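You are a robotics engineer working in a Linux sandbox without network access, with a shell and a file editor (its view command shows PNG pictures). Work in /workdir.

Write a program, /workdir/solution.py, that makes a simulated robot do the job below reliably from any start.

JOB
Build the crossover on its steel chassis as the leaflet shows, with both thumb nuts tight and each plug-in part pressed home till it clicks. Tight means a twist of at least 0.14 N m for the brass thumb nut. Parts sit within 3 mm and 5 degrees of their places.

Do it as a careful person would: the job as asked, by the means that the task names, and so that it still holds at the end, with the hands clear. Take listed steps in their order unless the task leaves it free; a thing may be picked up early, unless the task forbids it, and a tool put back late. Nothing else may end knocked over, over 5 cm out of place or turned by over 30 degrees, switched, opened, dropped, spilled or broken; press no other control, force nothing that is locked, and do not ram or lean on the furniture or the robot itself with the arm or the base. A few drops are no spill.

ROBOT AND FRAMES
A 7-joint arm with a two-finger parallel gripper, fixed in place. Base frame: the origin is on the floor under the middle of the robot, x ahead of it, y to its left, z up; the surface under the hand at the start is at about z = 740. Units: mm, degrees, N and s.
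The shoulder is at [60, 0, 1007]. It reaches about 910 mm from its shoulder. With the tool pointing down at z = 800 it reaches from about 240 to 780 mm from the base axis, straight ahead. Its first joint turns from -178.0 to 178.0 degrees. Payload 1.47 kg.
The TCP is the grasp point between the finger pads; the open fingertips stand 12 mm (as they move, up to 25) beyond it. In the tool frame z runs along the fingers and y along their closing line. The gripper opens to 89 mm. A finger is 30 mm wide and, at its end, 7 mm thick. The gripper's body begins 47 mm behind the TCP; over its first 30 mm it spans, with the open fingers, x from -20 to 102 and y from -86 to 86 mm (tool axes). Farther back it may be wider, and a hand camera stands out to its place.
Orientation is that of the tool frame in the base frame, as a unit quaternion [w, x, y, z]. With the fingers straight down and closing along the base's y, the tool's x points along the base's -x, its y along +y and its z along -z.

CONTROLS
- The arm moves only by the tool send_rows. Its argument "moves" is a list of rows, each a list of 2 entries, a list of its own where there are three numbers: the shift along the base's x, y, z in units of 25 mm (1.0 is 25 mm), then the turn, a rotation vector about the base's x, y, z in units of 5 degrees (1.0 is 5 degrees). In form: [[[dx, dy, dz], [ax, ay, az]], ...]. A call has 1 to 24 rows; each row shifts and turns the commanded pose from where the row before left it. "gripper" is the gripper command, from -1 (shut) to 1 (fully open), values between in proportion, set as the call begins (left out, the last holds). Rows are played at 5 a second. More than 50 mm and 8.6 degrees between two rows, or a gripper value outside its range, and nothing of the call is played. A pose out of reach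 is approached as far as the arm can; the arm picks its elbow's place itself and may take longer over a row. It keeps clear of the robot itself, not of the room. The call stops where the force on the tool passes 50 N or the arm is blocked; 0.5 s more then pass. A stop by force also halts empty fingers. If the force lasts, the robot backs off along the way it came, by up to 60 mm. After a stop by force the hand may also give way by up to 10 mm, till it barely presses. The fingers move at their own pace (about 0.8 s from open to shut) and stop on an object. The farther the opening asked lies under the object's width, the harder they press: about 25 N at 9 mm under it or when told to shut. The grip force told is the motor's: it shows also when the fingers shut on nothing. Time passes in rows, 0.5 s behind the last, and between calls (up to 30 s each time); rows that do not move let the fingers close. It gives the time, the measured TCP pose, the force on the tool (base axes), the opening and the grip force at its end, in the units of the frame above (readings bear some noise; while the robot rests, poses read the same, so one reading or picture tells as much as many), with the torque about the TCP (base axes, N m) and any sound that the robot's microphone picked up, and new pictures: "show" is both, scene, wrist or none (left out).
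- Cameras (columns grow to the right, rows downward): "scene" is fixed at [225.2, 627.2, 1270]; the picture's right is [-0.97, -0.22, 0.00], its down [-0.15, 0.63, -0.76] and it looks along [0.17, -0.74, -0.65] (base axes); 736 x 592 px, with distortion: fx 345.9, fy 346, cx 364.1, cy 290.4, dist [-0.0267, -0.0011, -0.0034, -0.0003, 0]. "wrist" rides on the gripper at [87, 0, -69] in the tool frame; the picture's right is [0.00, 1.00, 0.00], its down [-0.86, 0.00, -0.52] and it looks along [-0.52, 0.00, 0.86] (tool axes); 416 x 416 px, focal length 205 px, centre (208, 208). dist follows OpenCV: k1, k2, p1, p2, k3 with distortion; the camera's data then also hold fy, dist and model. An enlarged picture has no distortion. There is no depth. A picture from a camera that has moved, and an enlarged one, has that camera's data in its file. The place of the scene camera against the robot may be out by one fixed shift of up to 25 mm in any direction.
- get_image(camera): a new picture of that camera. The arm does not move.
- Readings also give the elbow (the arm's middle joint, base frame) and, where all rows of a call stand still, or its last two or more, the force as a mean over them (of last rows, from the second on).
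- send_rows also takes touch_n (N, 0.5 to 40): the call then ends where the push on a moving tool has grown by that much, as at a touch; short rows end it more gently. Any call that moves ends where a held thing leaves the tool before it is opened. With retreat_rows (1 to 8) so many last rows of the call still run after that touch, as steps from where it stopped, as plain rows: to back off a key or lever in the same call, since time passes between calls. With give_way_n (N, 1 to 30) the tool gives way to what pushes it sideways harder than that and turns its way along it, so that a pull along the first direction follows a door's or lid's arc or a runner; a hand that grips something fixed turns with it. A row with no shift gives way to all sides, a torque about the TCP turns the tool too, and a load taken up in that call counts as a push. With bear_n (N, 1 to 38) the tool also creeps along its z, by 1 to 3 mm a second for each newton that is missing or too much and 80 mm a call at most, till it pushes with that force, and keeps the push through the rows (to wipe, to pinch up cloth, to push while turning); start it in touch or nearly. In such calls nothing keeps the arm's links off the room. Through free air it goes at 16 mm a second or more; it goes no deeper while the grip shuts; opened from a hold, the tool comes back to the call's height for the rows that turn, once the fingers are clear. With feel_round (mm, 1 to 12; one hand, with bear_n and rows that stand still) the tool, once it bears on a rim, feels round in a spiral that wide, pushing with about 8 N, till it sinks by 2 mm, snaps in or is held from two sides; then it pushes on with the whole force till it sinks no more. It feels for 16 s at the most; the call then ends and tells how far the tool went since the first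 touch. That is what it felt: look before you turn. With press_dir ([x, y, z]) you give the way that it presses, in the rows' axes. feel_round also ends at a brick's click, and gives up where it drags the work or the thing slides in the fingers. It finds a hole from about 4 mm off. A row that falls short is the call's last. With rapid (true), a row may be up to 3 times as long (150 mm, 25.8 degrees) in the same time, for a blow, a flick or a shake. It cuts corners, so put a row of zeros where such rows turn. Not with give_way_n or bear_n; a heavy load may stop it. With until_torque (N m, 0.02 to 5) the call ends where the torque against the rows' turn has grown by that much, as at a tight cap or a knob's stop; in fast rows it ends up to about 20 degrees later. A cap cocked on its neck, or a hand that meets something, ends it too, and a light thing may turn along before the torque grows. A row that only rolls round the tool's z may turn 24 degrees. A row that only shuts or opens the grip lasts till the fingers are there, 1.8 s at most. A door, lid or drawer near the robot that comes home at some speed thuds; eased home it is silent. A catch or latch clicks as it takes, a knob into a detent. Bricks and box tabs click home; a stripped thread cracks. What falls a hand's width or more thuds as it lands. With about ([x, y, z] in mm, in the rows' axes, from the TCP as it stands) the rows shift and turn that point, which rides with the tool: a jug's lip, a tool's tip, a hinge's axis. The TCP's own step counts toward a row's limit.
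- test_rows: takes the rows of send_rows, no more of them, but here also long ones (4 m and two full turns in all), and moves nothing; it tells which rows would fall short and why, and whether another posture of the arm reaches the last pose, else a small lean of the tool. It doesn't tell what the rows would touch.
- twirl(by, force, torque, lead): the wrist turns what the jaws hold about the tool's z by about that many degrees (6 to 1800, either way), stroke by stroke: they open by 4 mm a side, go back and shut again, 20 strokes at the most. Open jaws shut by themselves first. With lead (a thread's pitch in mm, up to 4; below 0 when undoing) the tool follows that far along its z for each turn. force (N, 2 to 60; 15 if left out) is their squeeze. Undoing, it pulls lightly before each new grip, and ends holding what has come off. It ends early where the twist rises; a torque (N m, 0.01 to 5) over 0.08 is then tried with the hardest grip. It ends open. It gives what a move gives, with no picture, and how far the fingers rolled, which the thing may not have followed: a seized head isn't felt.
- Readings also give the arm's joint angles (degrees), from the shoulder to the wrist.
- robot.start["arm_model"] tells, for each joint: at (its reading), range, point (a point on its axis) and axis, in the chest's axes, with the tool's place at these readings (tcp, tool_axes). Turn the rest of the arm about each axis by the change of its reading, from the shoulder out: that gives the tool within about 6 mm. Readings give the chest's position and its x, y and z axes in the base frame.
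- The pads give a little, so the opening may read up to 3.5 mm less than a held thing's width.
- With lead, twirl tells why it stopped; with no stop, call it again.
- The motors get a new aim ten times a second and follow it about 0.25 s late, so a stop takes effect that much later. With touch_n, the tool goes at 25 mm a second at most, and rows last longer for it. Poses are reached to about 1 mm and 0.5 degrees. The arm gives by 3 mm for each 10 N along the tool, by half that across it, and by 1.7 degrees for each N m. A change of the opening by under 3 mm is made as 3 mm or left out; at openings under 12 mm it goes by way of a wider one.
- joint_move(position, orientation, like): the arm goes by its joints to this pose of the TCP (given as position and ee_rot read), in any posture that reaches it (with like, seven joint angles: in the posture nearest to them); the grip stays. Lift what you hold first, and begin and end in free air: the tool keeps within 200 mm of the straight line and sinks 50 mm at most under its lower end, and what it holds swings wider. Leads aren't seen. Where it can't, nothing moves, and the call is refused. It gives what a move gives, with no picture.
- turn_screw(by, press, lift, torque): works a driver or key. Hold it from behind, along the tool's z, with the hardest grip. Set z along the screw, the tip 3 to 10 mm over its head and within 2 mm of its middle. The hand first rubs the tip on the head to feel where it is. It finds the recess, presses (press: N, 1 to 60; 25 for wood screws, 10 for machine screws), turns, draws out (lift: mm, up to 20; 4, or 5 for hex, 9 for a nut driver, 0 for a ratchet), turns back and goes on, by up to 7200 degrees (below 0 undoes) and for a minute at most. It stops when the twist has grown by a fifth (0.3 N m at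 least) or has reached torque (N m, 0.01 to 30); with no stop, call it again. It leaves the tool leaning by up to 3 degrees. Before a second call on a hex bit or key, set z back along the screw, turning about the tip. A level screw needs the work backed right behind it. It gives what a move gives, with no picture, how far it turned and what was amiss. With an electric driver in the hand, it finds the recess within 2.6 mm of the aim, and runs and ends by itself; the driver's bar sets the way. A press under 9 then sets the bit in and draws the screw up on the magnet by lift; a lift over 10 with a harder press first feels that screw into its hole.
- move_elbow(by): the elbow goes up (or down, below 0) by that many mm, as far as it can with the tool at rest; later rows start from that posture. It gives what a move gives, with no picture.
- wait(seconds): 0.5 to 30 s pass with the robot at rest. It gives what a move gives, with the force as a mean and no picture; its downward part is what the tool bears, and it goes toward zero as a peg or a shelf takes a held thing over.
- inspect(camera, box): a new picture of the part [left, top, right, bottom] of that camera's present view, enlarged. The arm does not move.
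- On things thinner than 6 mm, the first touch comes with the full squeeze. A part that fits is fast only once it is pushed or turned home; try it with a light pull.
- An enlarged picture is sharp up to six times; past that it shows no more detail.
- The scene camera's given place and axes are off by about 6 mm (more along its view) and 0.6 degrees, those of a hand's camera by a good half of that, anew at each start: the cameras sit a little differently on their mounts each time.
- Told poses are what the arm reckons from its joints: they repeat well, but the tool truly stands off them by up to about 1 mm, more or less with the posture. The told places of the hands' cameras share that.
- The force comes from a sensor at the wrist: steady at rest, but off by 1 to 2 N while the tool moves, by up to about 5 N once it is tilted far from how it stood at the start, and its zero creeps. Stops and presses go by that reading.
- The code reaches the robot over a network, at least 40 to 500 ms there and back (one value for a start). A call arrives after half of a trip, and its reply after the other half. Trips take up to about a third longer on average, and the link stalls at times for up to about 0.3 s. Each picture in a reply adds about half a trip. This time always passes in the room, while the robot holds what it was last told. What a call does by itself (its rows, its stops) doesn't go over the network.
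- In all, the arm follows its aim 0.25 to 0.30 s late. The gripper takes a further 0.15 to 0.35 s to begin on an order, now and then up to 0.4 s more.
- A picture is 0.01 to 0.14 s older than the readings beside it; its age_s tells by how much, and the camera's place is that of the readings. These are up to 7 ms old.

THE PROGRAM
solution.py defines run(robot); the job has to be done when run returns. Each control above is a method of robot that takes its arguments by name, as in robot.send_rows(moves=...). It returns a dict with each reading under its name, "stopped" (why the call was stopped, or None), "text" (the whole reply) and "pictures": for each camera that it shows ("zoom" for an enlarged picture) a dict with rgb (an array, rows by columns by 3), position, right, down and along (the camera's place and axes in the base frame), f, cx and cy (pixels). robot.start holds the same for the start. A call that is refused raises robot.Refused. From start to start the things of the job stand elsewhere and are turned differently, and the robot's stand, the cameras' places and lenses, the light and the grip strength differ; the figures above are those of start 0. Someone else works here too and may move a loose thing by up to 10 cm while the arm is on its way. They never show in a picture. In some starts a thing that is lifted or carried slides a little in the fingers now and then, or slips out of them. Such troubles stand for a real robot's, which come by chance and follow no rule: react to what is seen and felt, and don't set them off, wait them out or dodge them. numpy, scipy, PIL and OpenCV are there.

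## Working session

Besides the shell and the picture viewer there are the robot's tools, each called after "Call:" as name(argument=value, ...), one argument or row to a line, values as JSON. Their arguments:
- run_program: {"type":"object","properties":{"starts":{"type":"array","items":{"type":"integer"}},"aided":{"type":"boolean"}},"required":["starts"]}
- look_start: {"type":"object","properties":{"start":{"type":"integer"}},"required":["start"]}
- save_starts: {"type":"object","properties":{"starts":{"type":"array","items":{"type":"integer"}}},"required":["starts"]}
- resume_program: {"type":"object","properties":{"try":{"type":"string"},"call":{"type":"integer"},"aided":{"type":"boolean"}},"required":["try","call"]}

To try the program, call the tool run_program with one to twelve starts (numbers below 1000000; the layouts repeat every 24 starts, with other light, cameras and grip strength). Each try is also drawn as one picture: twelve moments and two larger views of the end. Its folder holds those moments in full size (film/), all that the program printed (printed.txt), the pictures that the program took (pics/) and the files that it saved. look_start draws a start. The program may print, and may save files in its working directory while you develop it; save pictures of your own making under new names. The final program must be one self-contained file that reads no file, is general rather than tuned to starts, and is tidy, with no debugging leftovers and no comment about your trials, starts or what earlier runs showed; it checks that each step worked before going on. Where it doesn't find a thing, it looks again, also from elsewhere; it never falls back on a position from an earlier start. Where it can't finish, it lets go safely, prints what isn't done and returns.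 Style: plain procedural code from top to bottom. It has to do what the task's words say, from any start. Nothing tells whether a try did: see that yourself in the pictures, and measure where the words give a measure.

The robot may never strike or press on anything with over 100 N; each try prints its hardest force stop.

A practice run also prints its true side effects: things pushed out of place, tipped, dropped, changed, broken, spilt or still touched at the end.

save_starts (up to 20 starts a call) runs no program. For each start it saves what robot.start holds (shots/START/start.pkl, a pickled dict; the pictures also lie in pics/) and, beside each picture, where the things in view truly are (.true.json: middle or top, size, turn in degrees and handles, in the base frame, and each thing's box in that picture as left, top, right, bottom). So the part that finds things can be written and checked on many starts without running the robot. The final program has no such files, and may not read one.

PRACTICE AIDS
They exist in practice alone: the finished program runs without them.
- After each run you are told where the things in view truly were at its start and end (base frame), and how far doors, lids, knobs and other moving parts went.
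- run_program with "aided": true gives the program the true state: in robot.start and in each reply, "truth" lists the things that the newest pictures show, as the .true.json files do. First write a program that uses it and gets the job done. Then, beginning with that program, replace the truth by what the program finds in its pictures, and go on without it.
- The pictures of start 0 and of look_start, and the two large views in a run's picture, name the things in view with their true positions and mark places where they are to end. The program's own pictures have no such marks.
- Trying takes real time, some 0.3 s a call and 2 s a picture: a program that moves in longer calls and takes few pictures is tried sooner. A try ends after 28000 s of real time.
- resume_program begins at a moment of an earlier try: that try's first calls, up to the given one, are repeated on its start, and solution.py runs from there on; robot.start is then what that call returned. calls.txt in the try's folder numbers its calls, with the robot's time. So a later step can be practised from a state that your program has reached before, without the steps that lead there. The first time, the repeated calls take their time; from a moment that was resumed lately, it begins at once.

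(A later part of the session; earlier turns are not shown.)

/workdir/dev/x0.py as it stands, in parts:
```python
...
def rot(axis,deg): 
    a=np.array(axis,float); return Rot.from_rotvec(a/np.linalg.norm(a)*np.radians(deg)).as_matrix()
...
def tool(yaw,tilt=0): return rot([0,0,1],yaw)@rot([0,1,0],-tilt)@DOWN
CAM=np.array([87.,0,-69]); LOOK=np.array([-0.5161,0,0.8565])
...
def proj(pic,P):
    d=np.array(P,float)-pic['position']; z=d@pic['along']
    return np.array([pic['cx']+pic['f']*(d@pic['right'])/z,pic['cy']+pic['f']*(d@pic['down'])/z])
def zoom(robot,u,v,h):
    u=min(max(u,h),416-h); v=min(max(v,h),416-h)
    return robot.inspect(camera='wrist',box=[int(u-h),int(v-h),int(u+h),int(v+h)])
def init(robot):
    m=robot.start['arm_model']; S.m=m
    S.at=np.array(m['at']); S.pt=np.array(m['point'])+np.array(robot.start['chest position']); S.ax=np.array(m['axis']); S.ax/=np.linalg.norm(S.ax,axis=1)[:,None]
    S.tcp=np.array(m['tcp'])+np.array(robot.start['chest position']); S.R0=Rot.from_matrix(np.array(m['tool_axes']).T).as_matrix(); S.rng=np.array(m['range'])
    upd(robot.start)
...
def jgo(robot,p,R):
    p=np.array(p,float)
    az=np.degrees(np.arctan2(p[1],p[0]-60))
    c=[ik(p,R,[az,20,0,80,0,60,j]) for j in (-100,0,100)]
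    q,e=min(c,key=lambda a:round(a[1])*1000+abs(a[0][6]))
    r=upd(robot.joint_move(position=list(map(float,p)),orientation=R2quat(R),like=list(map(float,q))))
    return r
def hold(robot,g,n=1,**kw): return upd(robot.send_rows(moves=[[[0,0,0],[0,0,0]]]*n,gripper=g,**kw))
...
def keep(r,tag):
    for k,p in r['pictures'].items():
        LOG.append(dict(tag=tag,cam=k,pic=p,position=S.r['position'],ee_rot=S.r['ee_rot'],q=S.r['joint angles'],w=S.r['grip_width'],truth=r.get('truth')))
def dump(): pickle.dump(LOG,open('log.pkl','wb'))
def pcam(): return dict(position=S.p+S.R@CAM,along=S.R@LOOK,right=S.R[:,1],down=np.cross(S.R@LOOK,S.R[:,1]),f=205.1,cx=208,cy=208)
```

Call:
run_program(
  starts=[0,4,19],
  aided=true,
)

```text
start 0: the program ran to its end; ended at 70 s after 48 calls; force stops 0; side effects: none; picture: runs/007_start0/film.png
truly, at the start (base frame, mm): crossover chassis middle [600.0, 127.0, 770.0], turned 11.0 degrees; nylon spacer middle [696.0, 490.0, 754.0], turned -6.0 degrees; nylon spacer middle [528.0, 266.0, 746.0], turned -168.0 degrees; circuit board middle [523.0, 415.0, 765.0], turned 16.0 degrees; large copper coil middle [766.0, -64.0, 760.0], turned 43.0 degrees; small copper coil middle [798.0, -175.0, 754.0], turned -166.0 degrees; brass thumb nut middle [724.0, -177.0, 754.0], turned 160.0 degrees; brass thumb nut middle [651.0, -292.0, 746.0], turned -123.0 degrees; can capacitor middle [584.0, 23.0, 753.0], turned -54.0 degrees; can capacitor middle [669.0, -243.0, 758.0], turned 76.0 degrees; film capacitor middle [594.0, -236.0, 757.0], turned 30.0 degrees; film capacitor middle [677.0, -146.0, 755.0], turned -161.0 degrees; ceramic resistor middle [574.0, -128.0, 754.0], turned -45.0 degrees; ceramic resistor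 middle [531.0, -216.0, 746.0], turned 102.0 degrees; terminal plug middle [571.0, -188.0, 756.0], turned -156.0 degrees
truly, at the end (base frame, mm): crossover chassis middle [600.0, 127.0, 770.0], turned 11.0 degrees; nylon spacer middle [696.0, 490.0, 754.0], turned -6.0 degrees; nylon spacer middle [528.0, 266.0, 746.0], turned -168.0 degrees; circuit board middle [523.0, 415.0, 765.0], turned 16.0 degrees; large copper coil middle [766.0, -64.0, 760.0], turned 43.0 degrees; small copper coil middle [798.0, -175.0, 754.0], turned -166.0 degrees; brass thumb nut middle [724.0, -177.0, 754.0], turned 160.0 degrees; brass thumb nut middle [651.0, -292.0, 746.0], turned -123.0 degrees; can capacitor middle [584.0, 23.0, 753.0], turned -54.0 degrees; can capacitor middle [669.0, -243.0, 758.0], turned 76.0 degrees; film capacitor middle [594.0, -236.0, 757.0], turned 30.0 degrees; film capacitor middle [677.0, -146.0, 755.0], turned -161.0 degrees; ceramic resistor middle [574.0, -128.0, 754.0], turned -45.0 degrees; ceramic resistor middle [531.0, -216.0, 746.0], turned 102.0 degrees; terminal plug middle [571.0, -188.0, 756.0], turned -156.0 degrees; circuit board rest middle [665.0, 410.0, 750.0], turned -90.0 degrees

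start 4: the program ran to its end; ended at 60 s after 48 calls; force stops 0; side effects: none; picture: runs/007_start4/film.png
truly, at the start (base frame, mm): crossover chassis middle [637.0, 168.0, 770.0], turned 98.0 degrees; nylon spacer middle [513.0, 455.0, 746.0], turned -131.0 degrees; nylon spacer middle [530.0, 388.0, 746.0], turned 134.0 degrees; nylon spacer middle [564.0, 432.0, 754.0], turned 19.0 degrees; circuit board middle [627.0, 493.0, 772.0], turned -23.0 degrees; large copper coil middle [754.0, -14.0, 760.0], turned 110.0 degrees; small copper coil middle [797.0, -98.0, 754.0], turned -75.0 degrees; brass thumb nut middle [783.0, -239.0, 749.0], turned -35.0 degrees; brass thumb nut middle [651.0, -245.0, 746.0], turned 66.0 degrees; can capacitor middle [802.0, -162.0, 757.0], turned -29.0 degrees; can capacitor middle [560.0, -196.0, 758.0], turned 53.0 degrees; film capacitor middle [630.0, -124.0, 757.0], turned -70.0 degrees; film capacitor middle [603.0, -195.0, 755.0], turned 58.0 degrees; ceramic resistor middle [566.0, -54.0, 754.0], turned 138.0 degrees; ceramic resistor middle [678.0, -129.0, 754.0], turned 78.0 degrees; terminal plug middle [549.0, -117.0, 756.0], turned -129.0 degrees
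truly, at the end (base frame, mm): crossover chassis middle [637.0, 168.0, 770.0], turned 98.0 degrees; nylon spacer middle [513.0, 455.0, 746.0], turned -131.0 degrees; nylon spacer middle [530.0, 388.0, 746.0], turned 134.0 degrees; nylon spacer middle [564.0, 432.0, 754.0], turned 19.0 degrees; circuit board middle [627.0, 493.0, 772.0], turned -23.0 degrees; large copper coil middle [754.0, -14.0, 760.0], turned 110.0 degrees; small copper coil middle [797.0, -98.0, 754.0], turned -75.0 degrees; brass thumb nut middle [783.0, -239.0, 749.0], turned -35.0 degrees; brass thumb nut middle [651.0, -245.0, 746.0], turned 66.0 degrees; can capacitor middle [802.0, -162.0, 757.0], turned -29.0 degrees; can capacitor middle [560.0, -196.0, 758.0], turned 53.0 degrees; film capacitor middle [630.0, -124.0, 757.0], turned -70.0 degrees; film capacitor middle [603.0, -195.0, 755.0], turned 58.0 degrees; ceramic resistor middle [566.0, -54.0, 754.0], turned 138.0 degrees; ceramic resistor middle [678.0, -129.0, 754.0], turned 78.0 degrees; terminal plug middle [549.0, -117.0, 756.0], turned -129.0 degrees

start 19: the program ran to its end; ended at 73 s after 48 calls; force stops 0; side effects: none; picture: runs/007_start19/film.png
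truly, at the start (base frame, mm): crossover chassis middle [762.0, 160.0, 770.0], turned 97.0 degrees; nylon spacer middle [530.0, 549.0, 746.0], turned 106.0 degrees; nylon spacer middle [517.0, 419.0, 746.0], turned -71.0 degrees; nylon spacer middle [694.0, 321.0, 749.0], turned -105.0 degrees; nylon spacer middle [592.0, 319.0, 746.0], turned -157.0 degrees; circuit board middle [656.0, 466.0, 769.0], turned 92.0 degrees; large copper coil middle [774.0, -45.0, 760.0], turned -96.0 degrees; small copper coil middle [841.0, -132.0, 756.0], turned 68.0 degrees; brass thumb nut middle [843.0, -220.0, 750.0], turned 52.0 degrees; brass thumb nut middle [688.0, -226.0, 754.0], turned 122.0 degrees; can capacitor middle [720.0, -30.0, 768.0], turned -90.0 degrees; can capacitor middle [517.0, -113.0, 750.0], turned 175.0 degrees; film capacitor middle [577.0, -172.0, 749.0], turned 87.0 degrees; film capacitor middle [697.0, -184.0, 755.0], turned -175.0 degrees; ceramic resistor middle [648.0, -59.0, 754.0], turned 51.0 degrees; ceramic resistor middle [706.0, -146.0, 754.0], turned 157.0 degrees
truly, at the end (base frame, mm): crossover chassis middle [762.0, 160.0, 770.0], turned 97.0 degrees; nylon spacer middle [530.0, 549.0, 746.0], turned 106.0 degrees; nylon spacer middle [517.0, 419.0, 746.0], turned -71.0 degrees; nylon spacer middle [694.0, 321.0, 749.0], turned -105.0 degrees; nylon spacer middle [592.0, 319.0, 746.0], turned -157.0 degrees; circuit board middle [656.0, 466.0, 769.0], turned 92.0 degrees; large copper coil middle [774.0, -45.0, 760.0], turned -96.0 degrees; small copper coil middle [841.0, -132.0, 756.0], turned 68.0 degrees; brass thumb nut middle [843.0, -220.0, 750.0], turned 52.0 degrees; brass thumb nut middle [688.0, -226.0, 754.0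], turned 122.0 degrees; can capacitor middle [720.0, -30.0, 768.0], turned -90.0 degrees; can capacitor middle [517.0, -113.0, 750.0], turned 175.0 degrees; film capacitor middle [577.0, -172.0, 749.0], turned 87.0 degrees; film capacitor middle [697.0, -184.0, 755.0], turned -175.0 degrees; ceramic resistor middle [648.0, -59.0, 754.0], turned 51.0 degrees; ceramic resistor middle [706.0, -146.0, 754.0], turned 157.0 degrees
```

```bash
ls -l --time-style=full-iso /workdir/runs/007*/log.pkl /workdir/runs/007*/film.png
```

```text
-rw-r--r-- 1 agent agent  1286274 1970-01-01 00:00:00.000000000 +0000 /workdir/runs/007_start0/film.png
-rw-r--r-- 1 agent agent 13050019 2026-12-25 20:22:42.900549883 +0000 /workdir/runs/007_start0/log.pkl
-rw-r--r-- 1 agent agent  1284082 1970-01-01 00:00:00.000000000 +0000 /workdir/runs/007_start19/film.png
-rw-r--r-- 1 agent agent 13049896 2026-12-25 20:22:46.692550043 +0000 /workdir/runs/007_start19/log.pkl
-rw-r--r-- 1 agent agent  1342439 1970-01-01 00:00:00.000000000 +0000 /workdir/runs/007_start4/film.png
-rw-r--r-- 1 agent agent 13051315 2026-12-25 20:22:32.516549445 +0000 /workdir/runs/007_start4/log.pkl
```

```bash
cd /workdir; cat > dev/u.py <<'EOF'
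import numpy as np, cv2, pickle, glob, json
from scipy.spatial.transform import Rotation as Rot
def load(d): return pickle.load(open(d+'/log.pkl','rb'))
def project(pic,P):
    d=np.asarray(P,float)-pic['position']; z=d@pic['along']
    return np.stack([pic['cx']+pic['f']*(d@pic['right'])/z,pic['cy']+pic['f']*(d@pic['down'])/z],-1)
def ortho(pic,x0,x1,y0,y1,res,z):
    X,Y=np.meshgrid(np.arange(x1,x0,-res),np.arange(y1,y0,-res),indexing='ij')
    uv=project(pic,np.stack([X,Y,0*X+z],-1)).astype(np.float32)-0.5
    im=cv2.remap(pic['rgb'],uv[...,0],uv[...,1],cv2.INTER_CUBIC)
    ok=(uv>=0).all(-1)&(uv<=415).all(-1)
    return im,ok
def save(f,im): cv2.imwrite(f,np.ascontiguousarray(im[...,::-1]))
EOF
python3 - <<'EOF'
import sys; sys.path.insert(0,'/workdir/dev')
from u import *
out=[]
for s in (4,19):
    L=load(f'runs/007_start{s}')
    M=None
    for e in L:
        if e['tag']=='tile':
            im,ok=ortho(e['pic'],280,1000,-450,750,1,745)
            X,Y=np.meshgrid(np.arange(1000,280,-1),np.arange(750,-450,-1),indexing='ij')
            d=np.hypot(X-e['pic']['position'][0],Y-e['pic']['position'][1]); d[~ok]=1e9
            if M is None: M=im*0; D=d*0+1e8
            m=d<D; M[m]=im[m]; D[m]=d[m]
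    out.append(M)
save('pics/a.png',np.vstack(out))
EOF
```

```text
(no output)
```

View /workdir/pics/a.png

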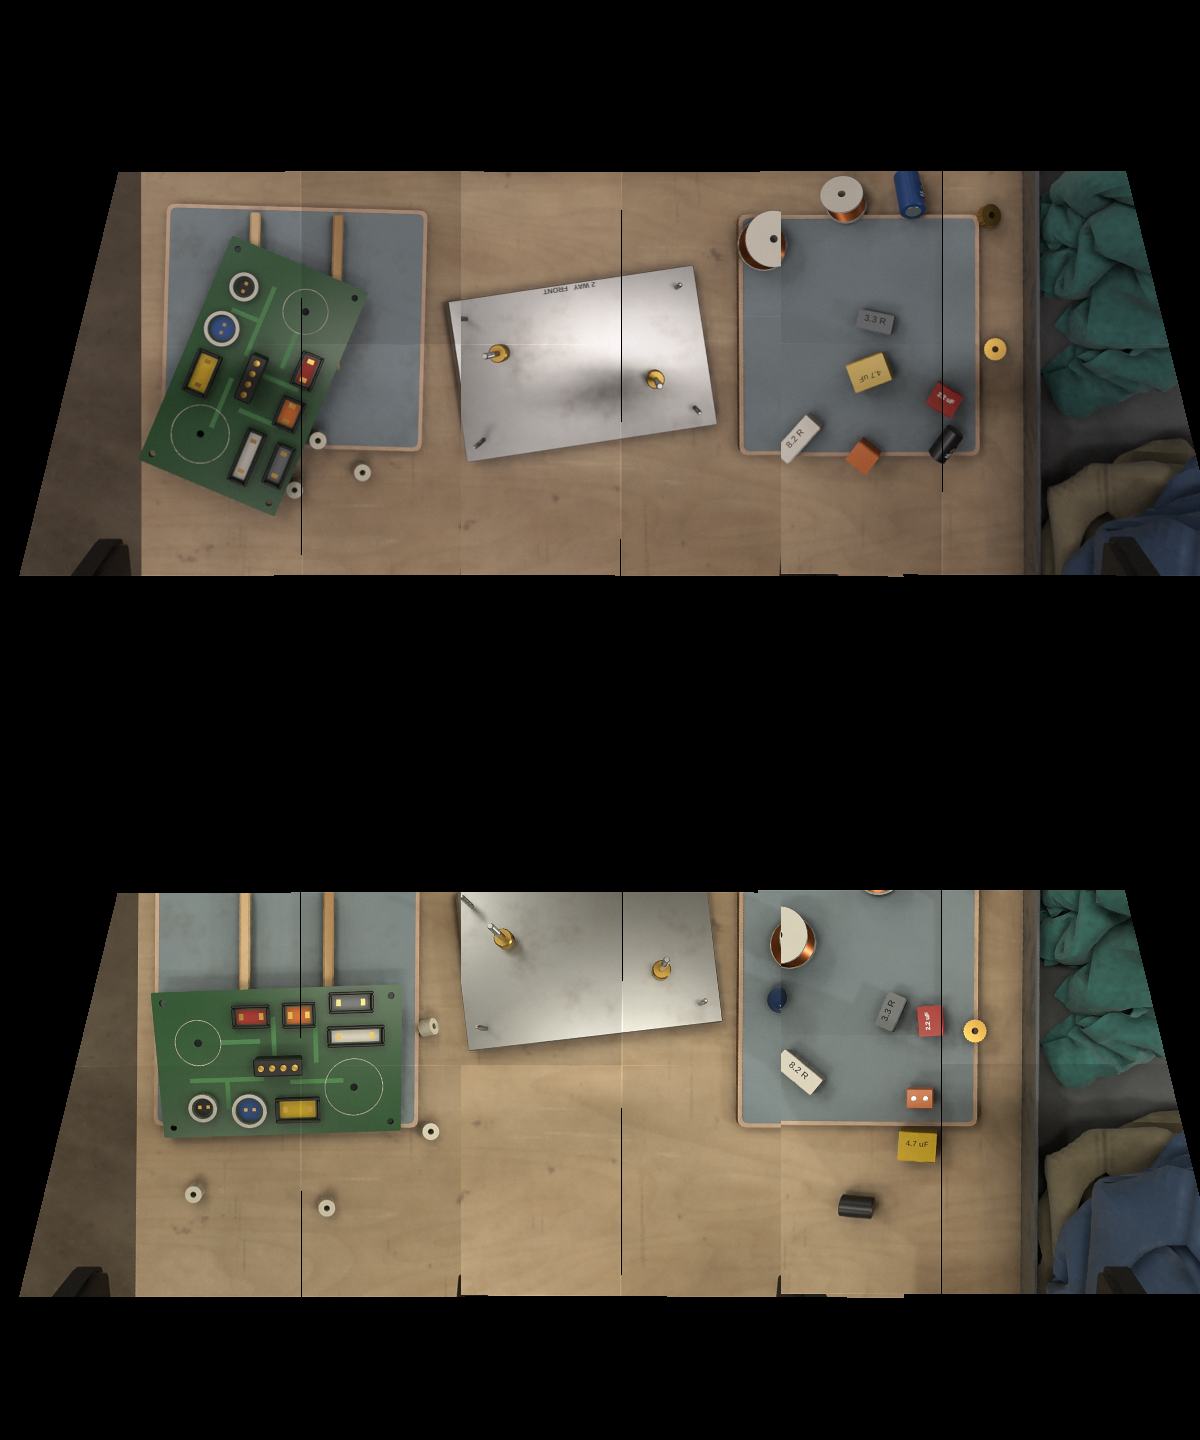

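```bash
cd /workdir; python3 - <<'EOF'
import sys; sys.path.insert(0,'/workdir/dev')
from u import *
L=load(f'runs/007_start4')
a=[e['pic']['rgb'] for e in L if e['tag'].startswith('c')]
print(len(a))
save('pics/a.png',np.vstack([np.hstack(a[0:5:2]),np.hstack(a[5:10:2])]))
EOF
```

```text
10
```

View /workdir/pics/a.png

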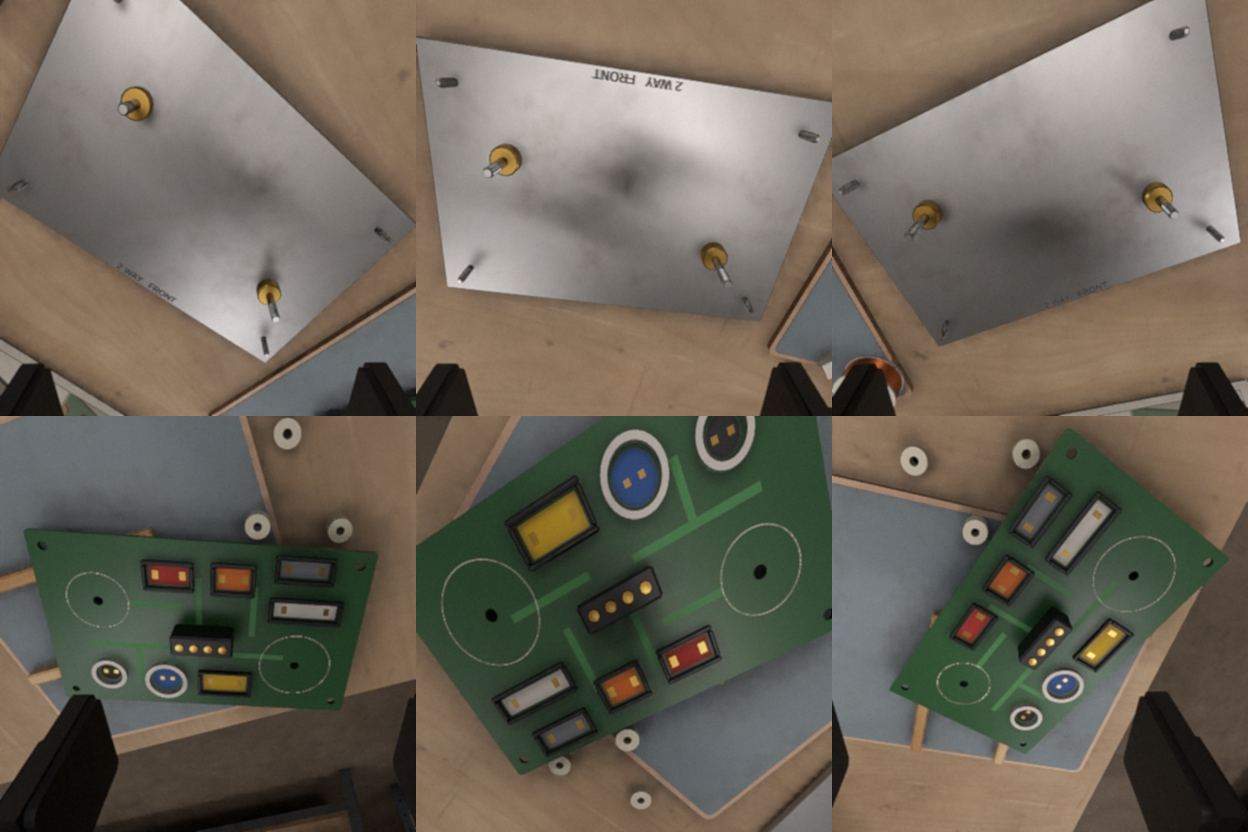

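```bash
cd /workdir; cat > dev/t1.py <<'EOF'
def view(robot,c,yaw,elev,d,h,tag):
    # camera ray 14 degrees above the picture's middle
    ray=rot([0,1,0],14)@LOOK
    tilt=elev-17
    R=tool(yaw,tilt); p=np.array(c,float)-R@ray*d-R@CAM
    try: jgo(robot,p,R)
    except robot.Refused as e: print(tag,e); return
    hold(robot,1,2)
    u,v=proj(pcam(),c); keep(zoom(robot,u,v,h),tag)
def run(robot):
    init(robot)
    T=robot.start['truth']
    def th(n,k=0): return [t for t in T if t['name']==n][k]
    ch=th('crossover chassis'); b=th('circuit board')
    def on(t,x,y,z): return np.r_[np.array(t['centre'][:2])+(rot([0,0,1],t['yaw'])@[x,y,0])[:2],z]
    for x in (-75,0,75):
        for y in (-35,35):
            view(robot,on(b,x,y,763),180,0,170,60,'btop')
    for x,y in ((-70,-40),(0,0),(40,45)):
        view(robot,on(b,x,y,765),-90,55,200,40,'bside')
    for x,y,z in ((-75,25,775),(80,-15,775),(107,62,760)):
        view(robot,on(ch,x,y,z),-40,60,200,35,'cside')
        view(robot,on(ch,x,y,z),180,0,190,50,'ctop')
    for t in (th('nylon spacer',0),th('brass thumb nut',1),th('large copper coil'),th('small copper coil')):
        view(robot,t['centre'],-20,58,200,35,'pside')
        view(robot,t['centre'],180,0,170,40,'ptop')
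    dump()
EOF
cat dev/x0.py dev/t1.py > solution.py
```

```text
(no output)
```

Call:
run_program(
  starts=[12],
  aided=true,
)

```text
start 12: the program ran to its end; ended at 85 s after 63 calls; force stops 0; side effects: none; picture: runs/008_start12/film.png
truly, at the start (base frame, mm): crossover chassis middle [641.0, 72.0, 770.0], turned -85.0 degrees; nylon spacer middle [523.0, 397.0, 746.0], turned 69.0 degrees; nylon spacer middle [438.0, 416.0, 746.0], turned -61.0 degrees; nylon spacer middle [547.0, 293.0, 754.0], turned 129.0 degrees; nylon spacer middle [663.0, 246.0, 754.0], turned -123.0 degrees; circuit board middle [652.0, 373.0, 772.0], turned -15.0 degrees; large copper coil middle [756.0, -126.0, 760.0], turned -80.0 degrees; small copper coil middle [768.0, -243.0, 757.0], turned -48.0 degrees; brass thumb nut middle [774.0, -338.0, 750.0], turned 163.0 degrees; brass thumb nut middle [638.0, -328.0, 754.0], turned 129.0 degrees; can capacitor middle [680.0, -105.0, 761.0], turned -58.0 degrees; can capacitor middle [676.0, -170.0, 758.0], turned -3.0 degrees; film capacitor middle [524.0, -211.0, 753.0], turned -163.0 degrees; film capacitor middle [624.0, -260.0, 755.0], turned -60.0 degrees; ceramic resistor middle [590.0, -140.0, 757.0], turned -90.0 degrees; ceramic resistor middle [550.0, -139.0, 754.0], turned 87.0 degrees
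truly, at the end (base frame, mm): crossover chassis middle [641.0, 72.0, 770.0], turned -85.0 degrees; nylon spacer middle [523.0, 397.0, 746.0], turned 69.0 degrees; nylon spacer middle [438.0, 416.0, 746.0], turned -61.0 degrees; nylon spacer middle [547.0, 293.0, 754.0], turned 129.0 degrees; nylon spacer middle [663.0, 246.0, 754.0], turned -123.0 degrees; circuit board middle [652.0, 373.0, 772.0], turned -15.0 degrees; large copper coil middle [756.0, -126.0, 760.0], turned -80.0 degrees; small copper coil middle [768.0, -243.0, 757.0], turned -48.0 degrees; brass thumb nut middle [774.0, -338.0, 750.0], turned 163.0 degrees; brass thumb nut middle [638.0, -328.0, 754.0], turned 129.0 degrees; can capacitor middle [680.0, -105.0, 761.0], turned -58.0 degrees; can capacitor middle [676.0, -170.0, 758.0], turned -3.0 degrees; film capacitor middle [524.0, -211.0, 753.0], turned -163.0 degrees; film capacitor middle [624.0, -260.0, 755.0], turned -60.0 degrees; ceramic resistor middle [590.0, -140.0, 757.0], turned -90.0 degrees; ceramic resistor middle [550.0, -139.0, 754.0], turned 87.0 degrees
bside it found no way there; nothing moved
bside it found no way there; nothing moved
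bside it found no way there; nothing moved
```

```bash
cd /workdir; python3 - <<'EOF'
import sys; sys.path.insert(0,'/workdir/dev')
from u import *
L=load(f'runs/008_start12')
print([e['tag'] for e in L])
a=[e['pic']['rgb'] for e in L if e['tag'] in('cside','pside')]
a.append([e['pic']['rgb'] for e in L if e['tag']=='ctop'][2])
save('pics/a.png',np.vstack([np.hstack(a[0:4]),np.hstack(a[4:8])]))
EOF
```

```text
['btop', 'btop', 'btop', 'btop', 'btop', 'btop', 'cside', 'ctop', 'cside', 'ctop', 'cside', 'ctop', 'pside', 'ptop', 'pside', 'ptop', 'pside', 'ptop', 'pside', 'ptop']
```

View /workdir/pics/a.png

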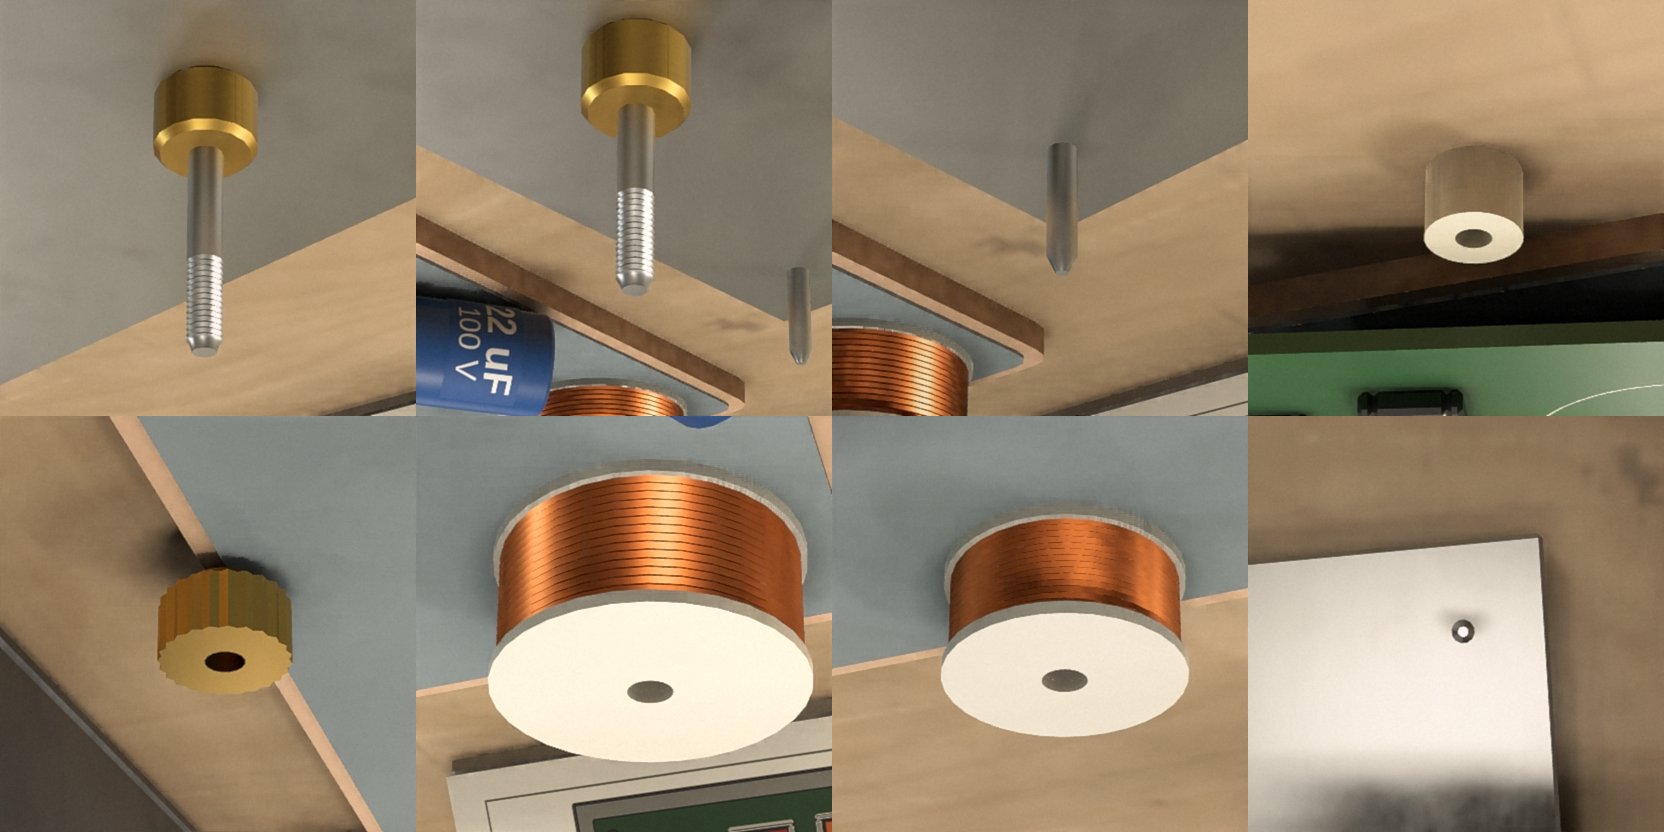

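```bash
cd /workdir; python3 - <<'EOF'
import sys; sys.path.insert(0,'/workdir/dev')
from u import *
L=load(f'runs/008_start12')
c=np.array([652,373]); a=np.radians(-15)
res=0.2
xs=np.arange(-125,125,res); ys=np.arange(80,-80,-res)
X,Y=np.meshgrid(xs,ys)
P=np.stack([c[0]+X*np.cos(a)-Y*np.sin(a),c[1]+X*np.sin(a)+Y*np.cos(a),0*X+763],-1)
M=np.zeros(X.shape+(3,),np.uint8);D=X*0+1e8
for e in L[:6]:
    uv=project(e['pic'],P).astype(np.float32)-0.5
    im=cv2.remap(e['pic']['rgb'],uv[...,0],uv[...,1],cv2.INTER_CUBIC)
    d=np.abs(uv-208).max(-1); d[d>207]=1e9
    m=d<D; M[m]=im[m]; D[m]=d[m]
for x in range(-120,121,20):
    cv2.putText(M,str(x),(int((x+125)/res)-10,12),0,0.4,(255,255,0)); M[14:30,int((x+125)/res)]=255
for y in range(-60,61,20):
    cv2.putText(M,str(y),(0,int((80-y)/res)),0,0.4,(255,255,0)); M[int((80-y)/res),25:40]=255
save('pics/a.png',M)
EOF
```

```text
(no output)
```

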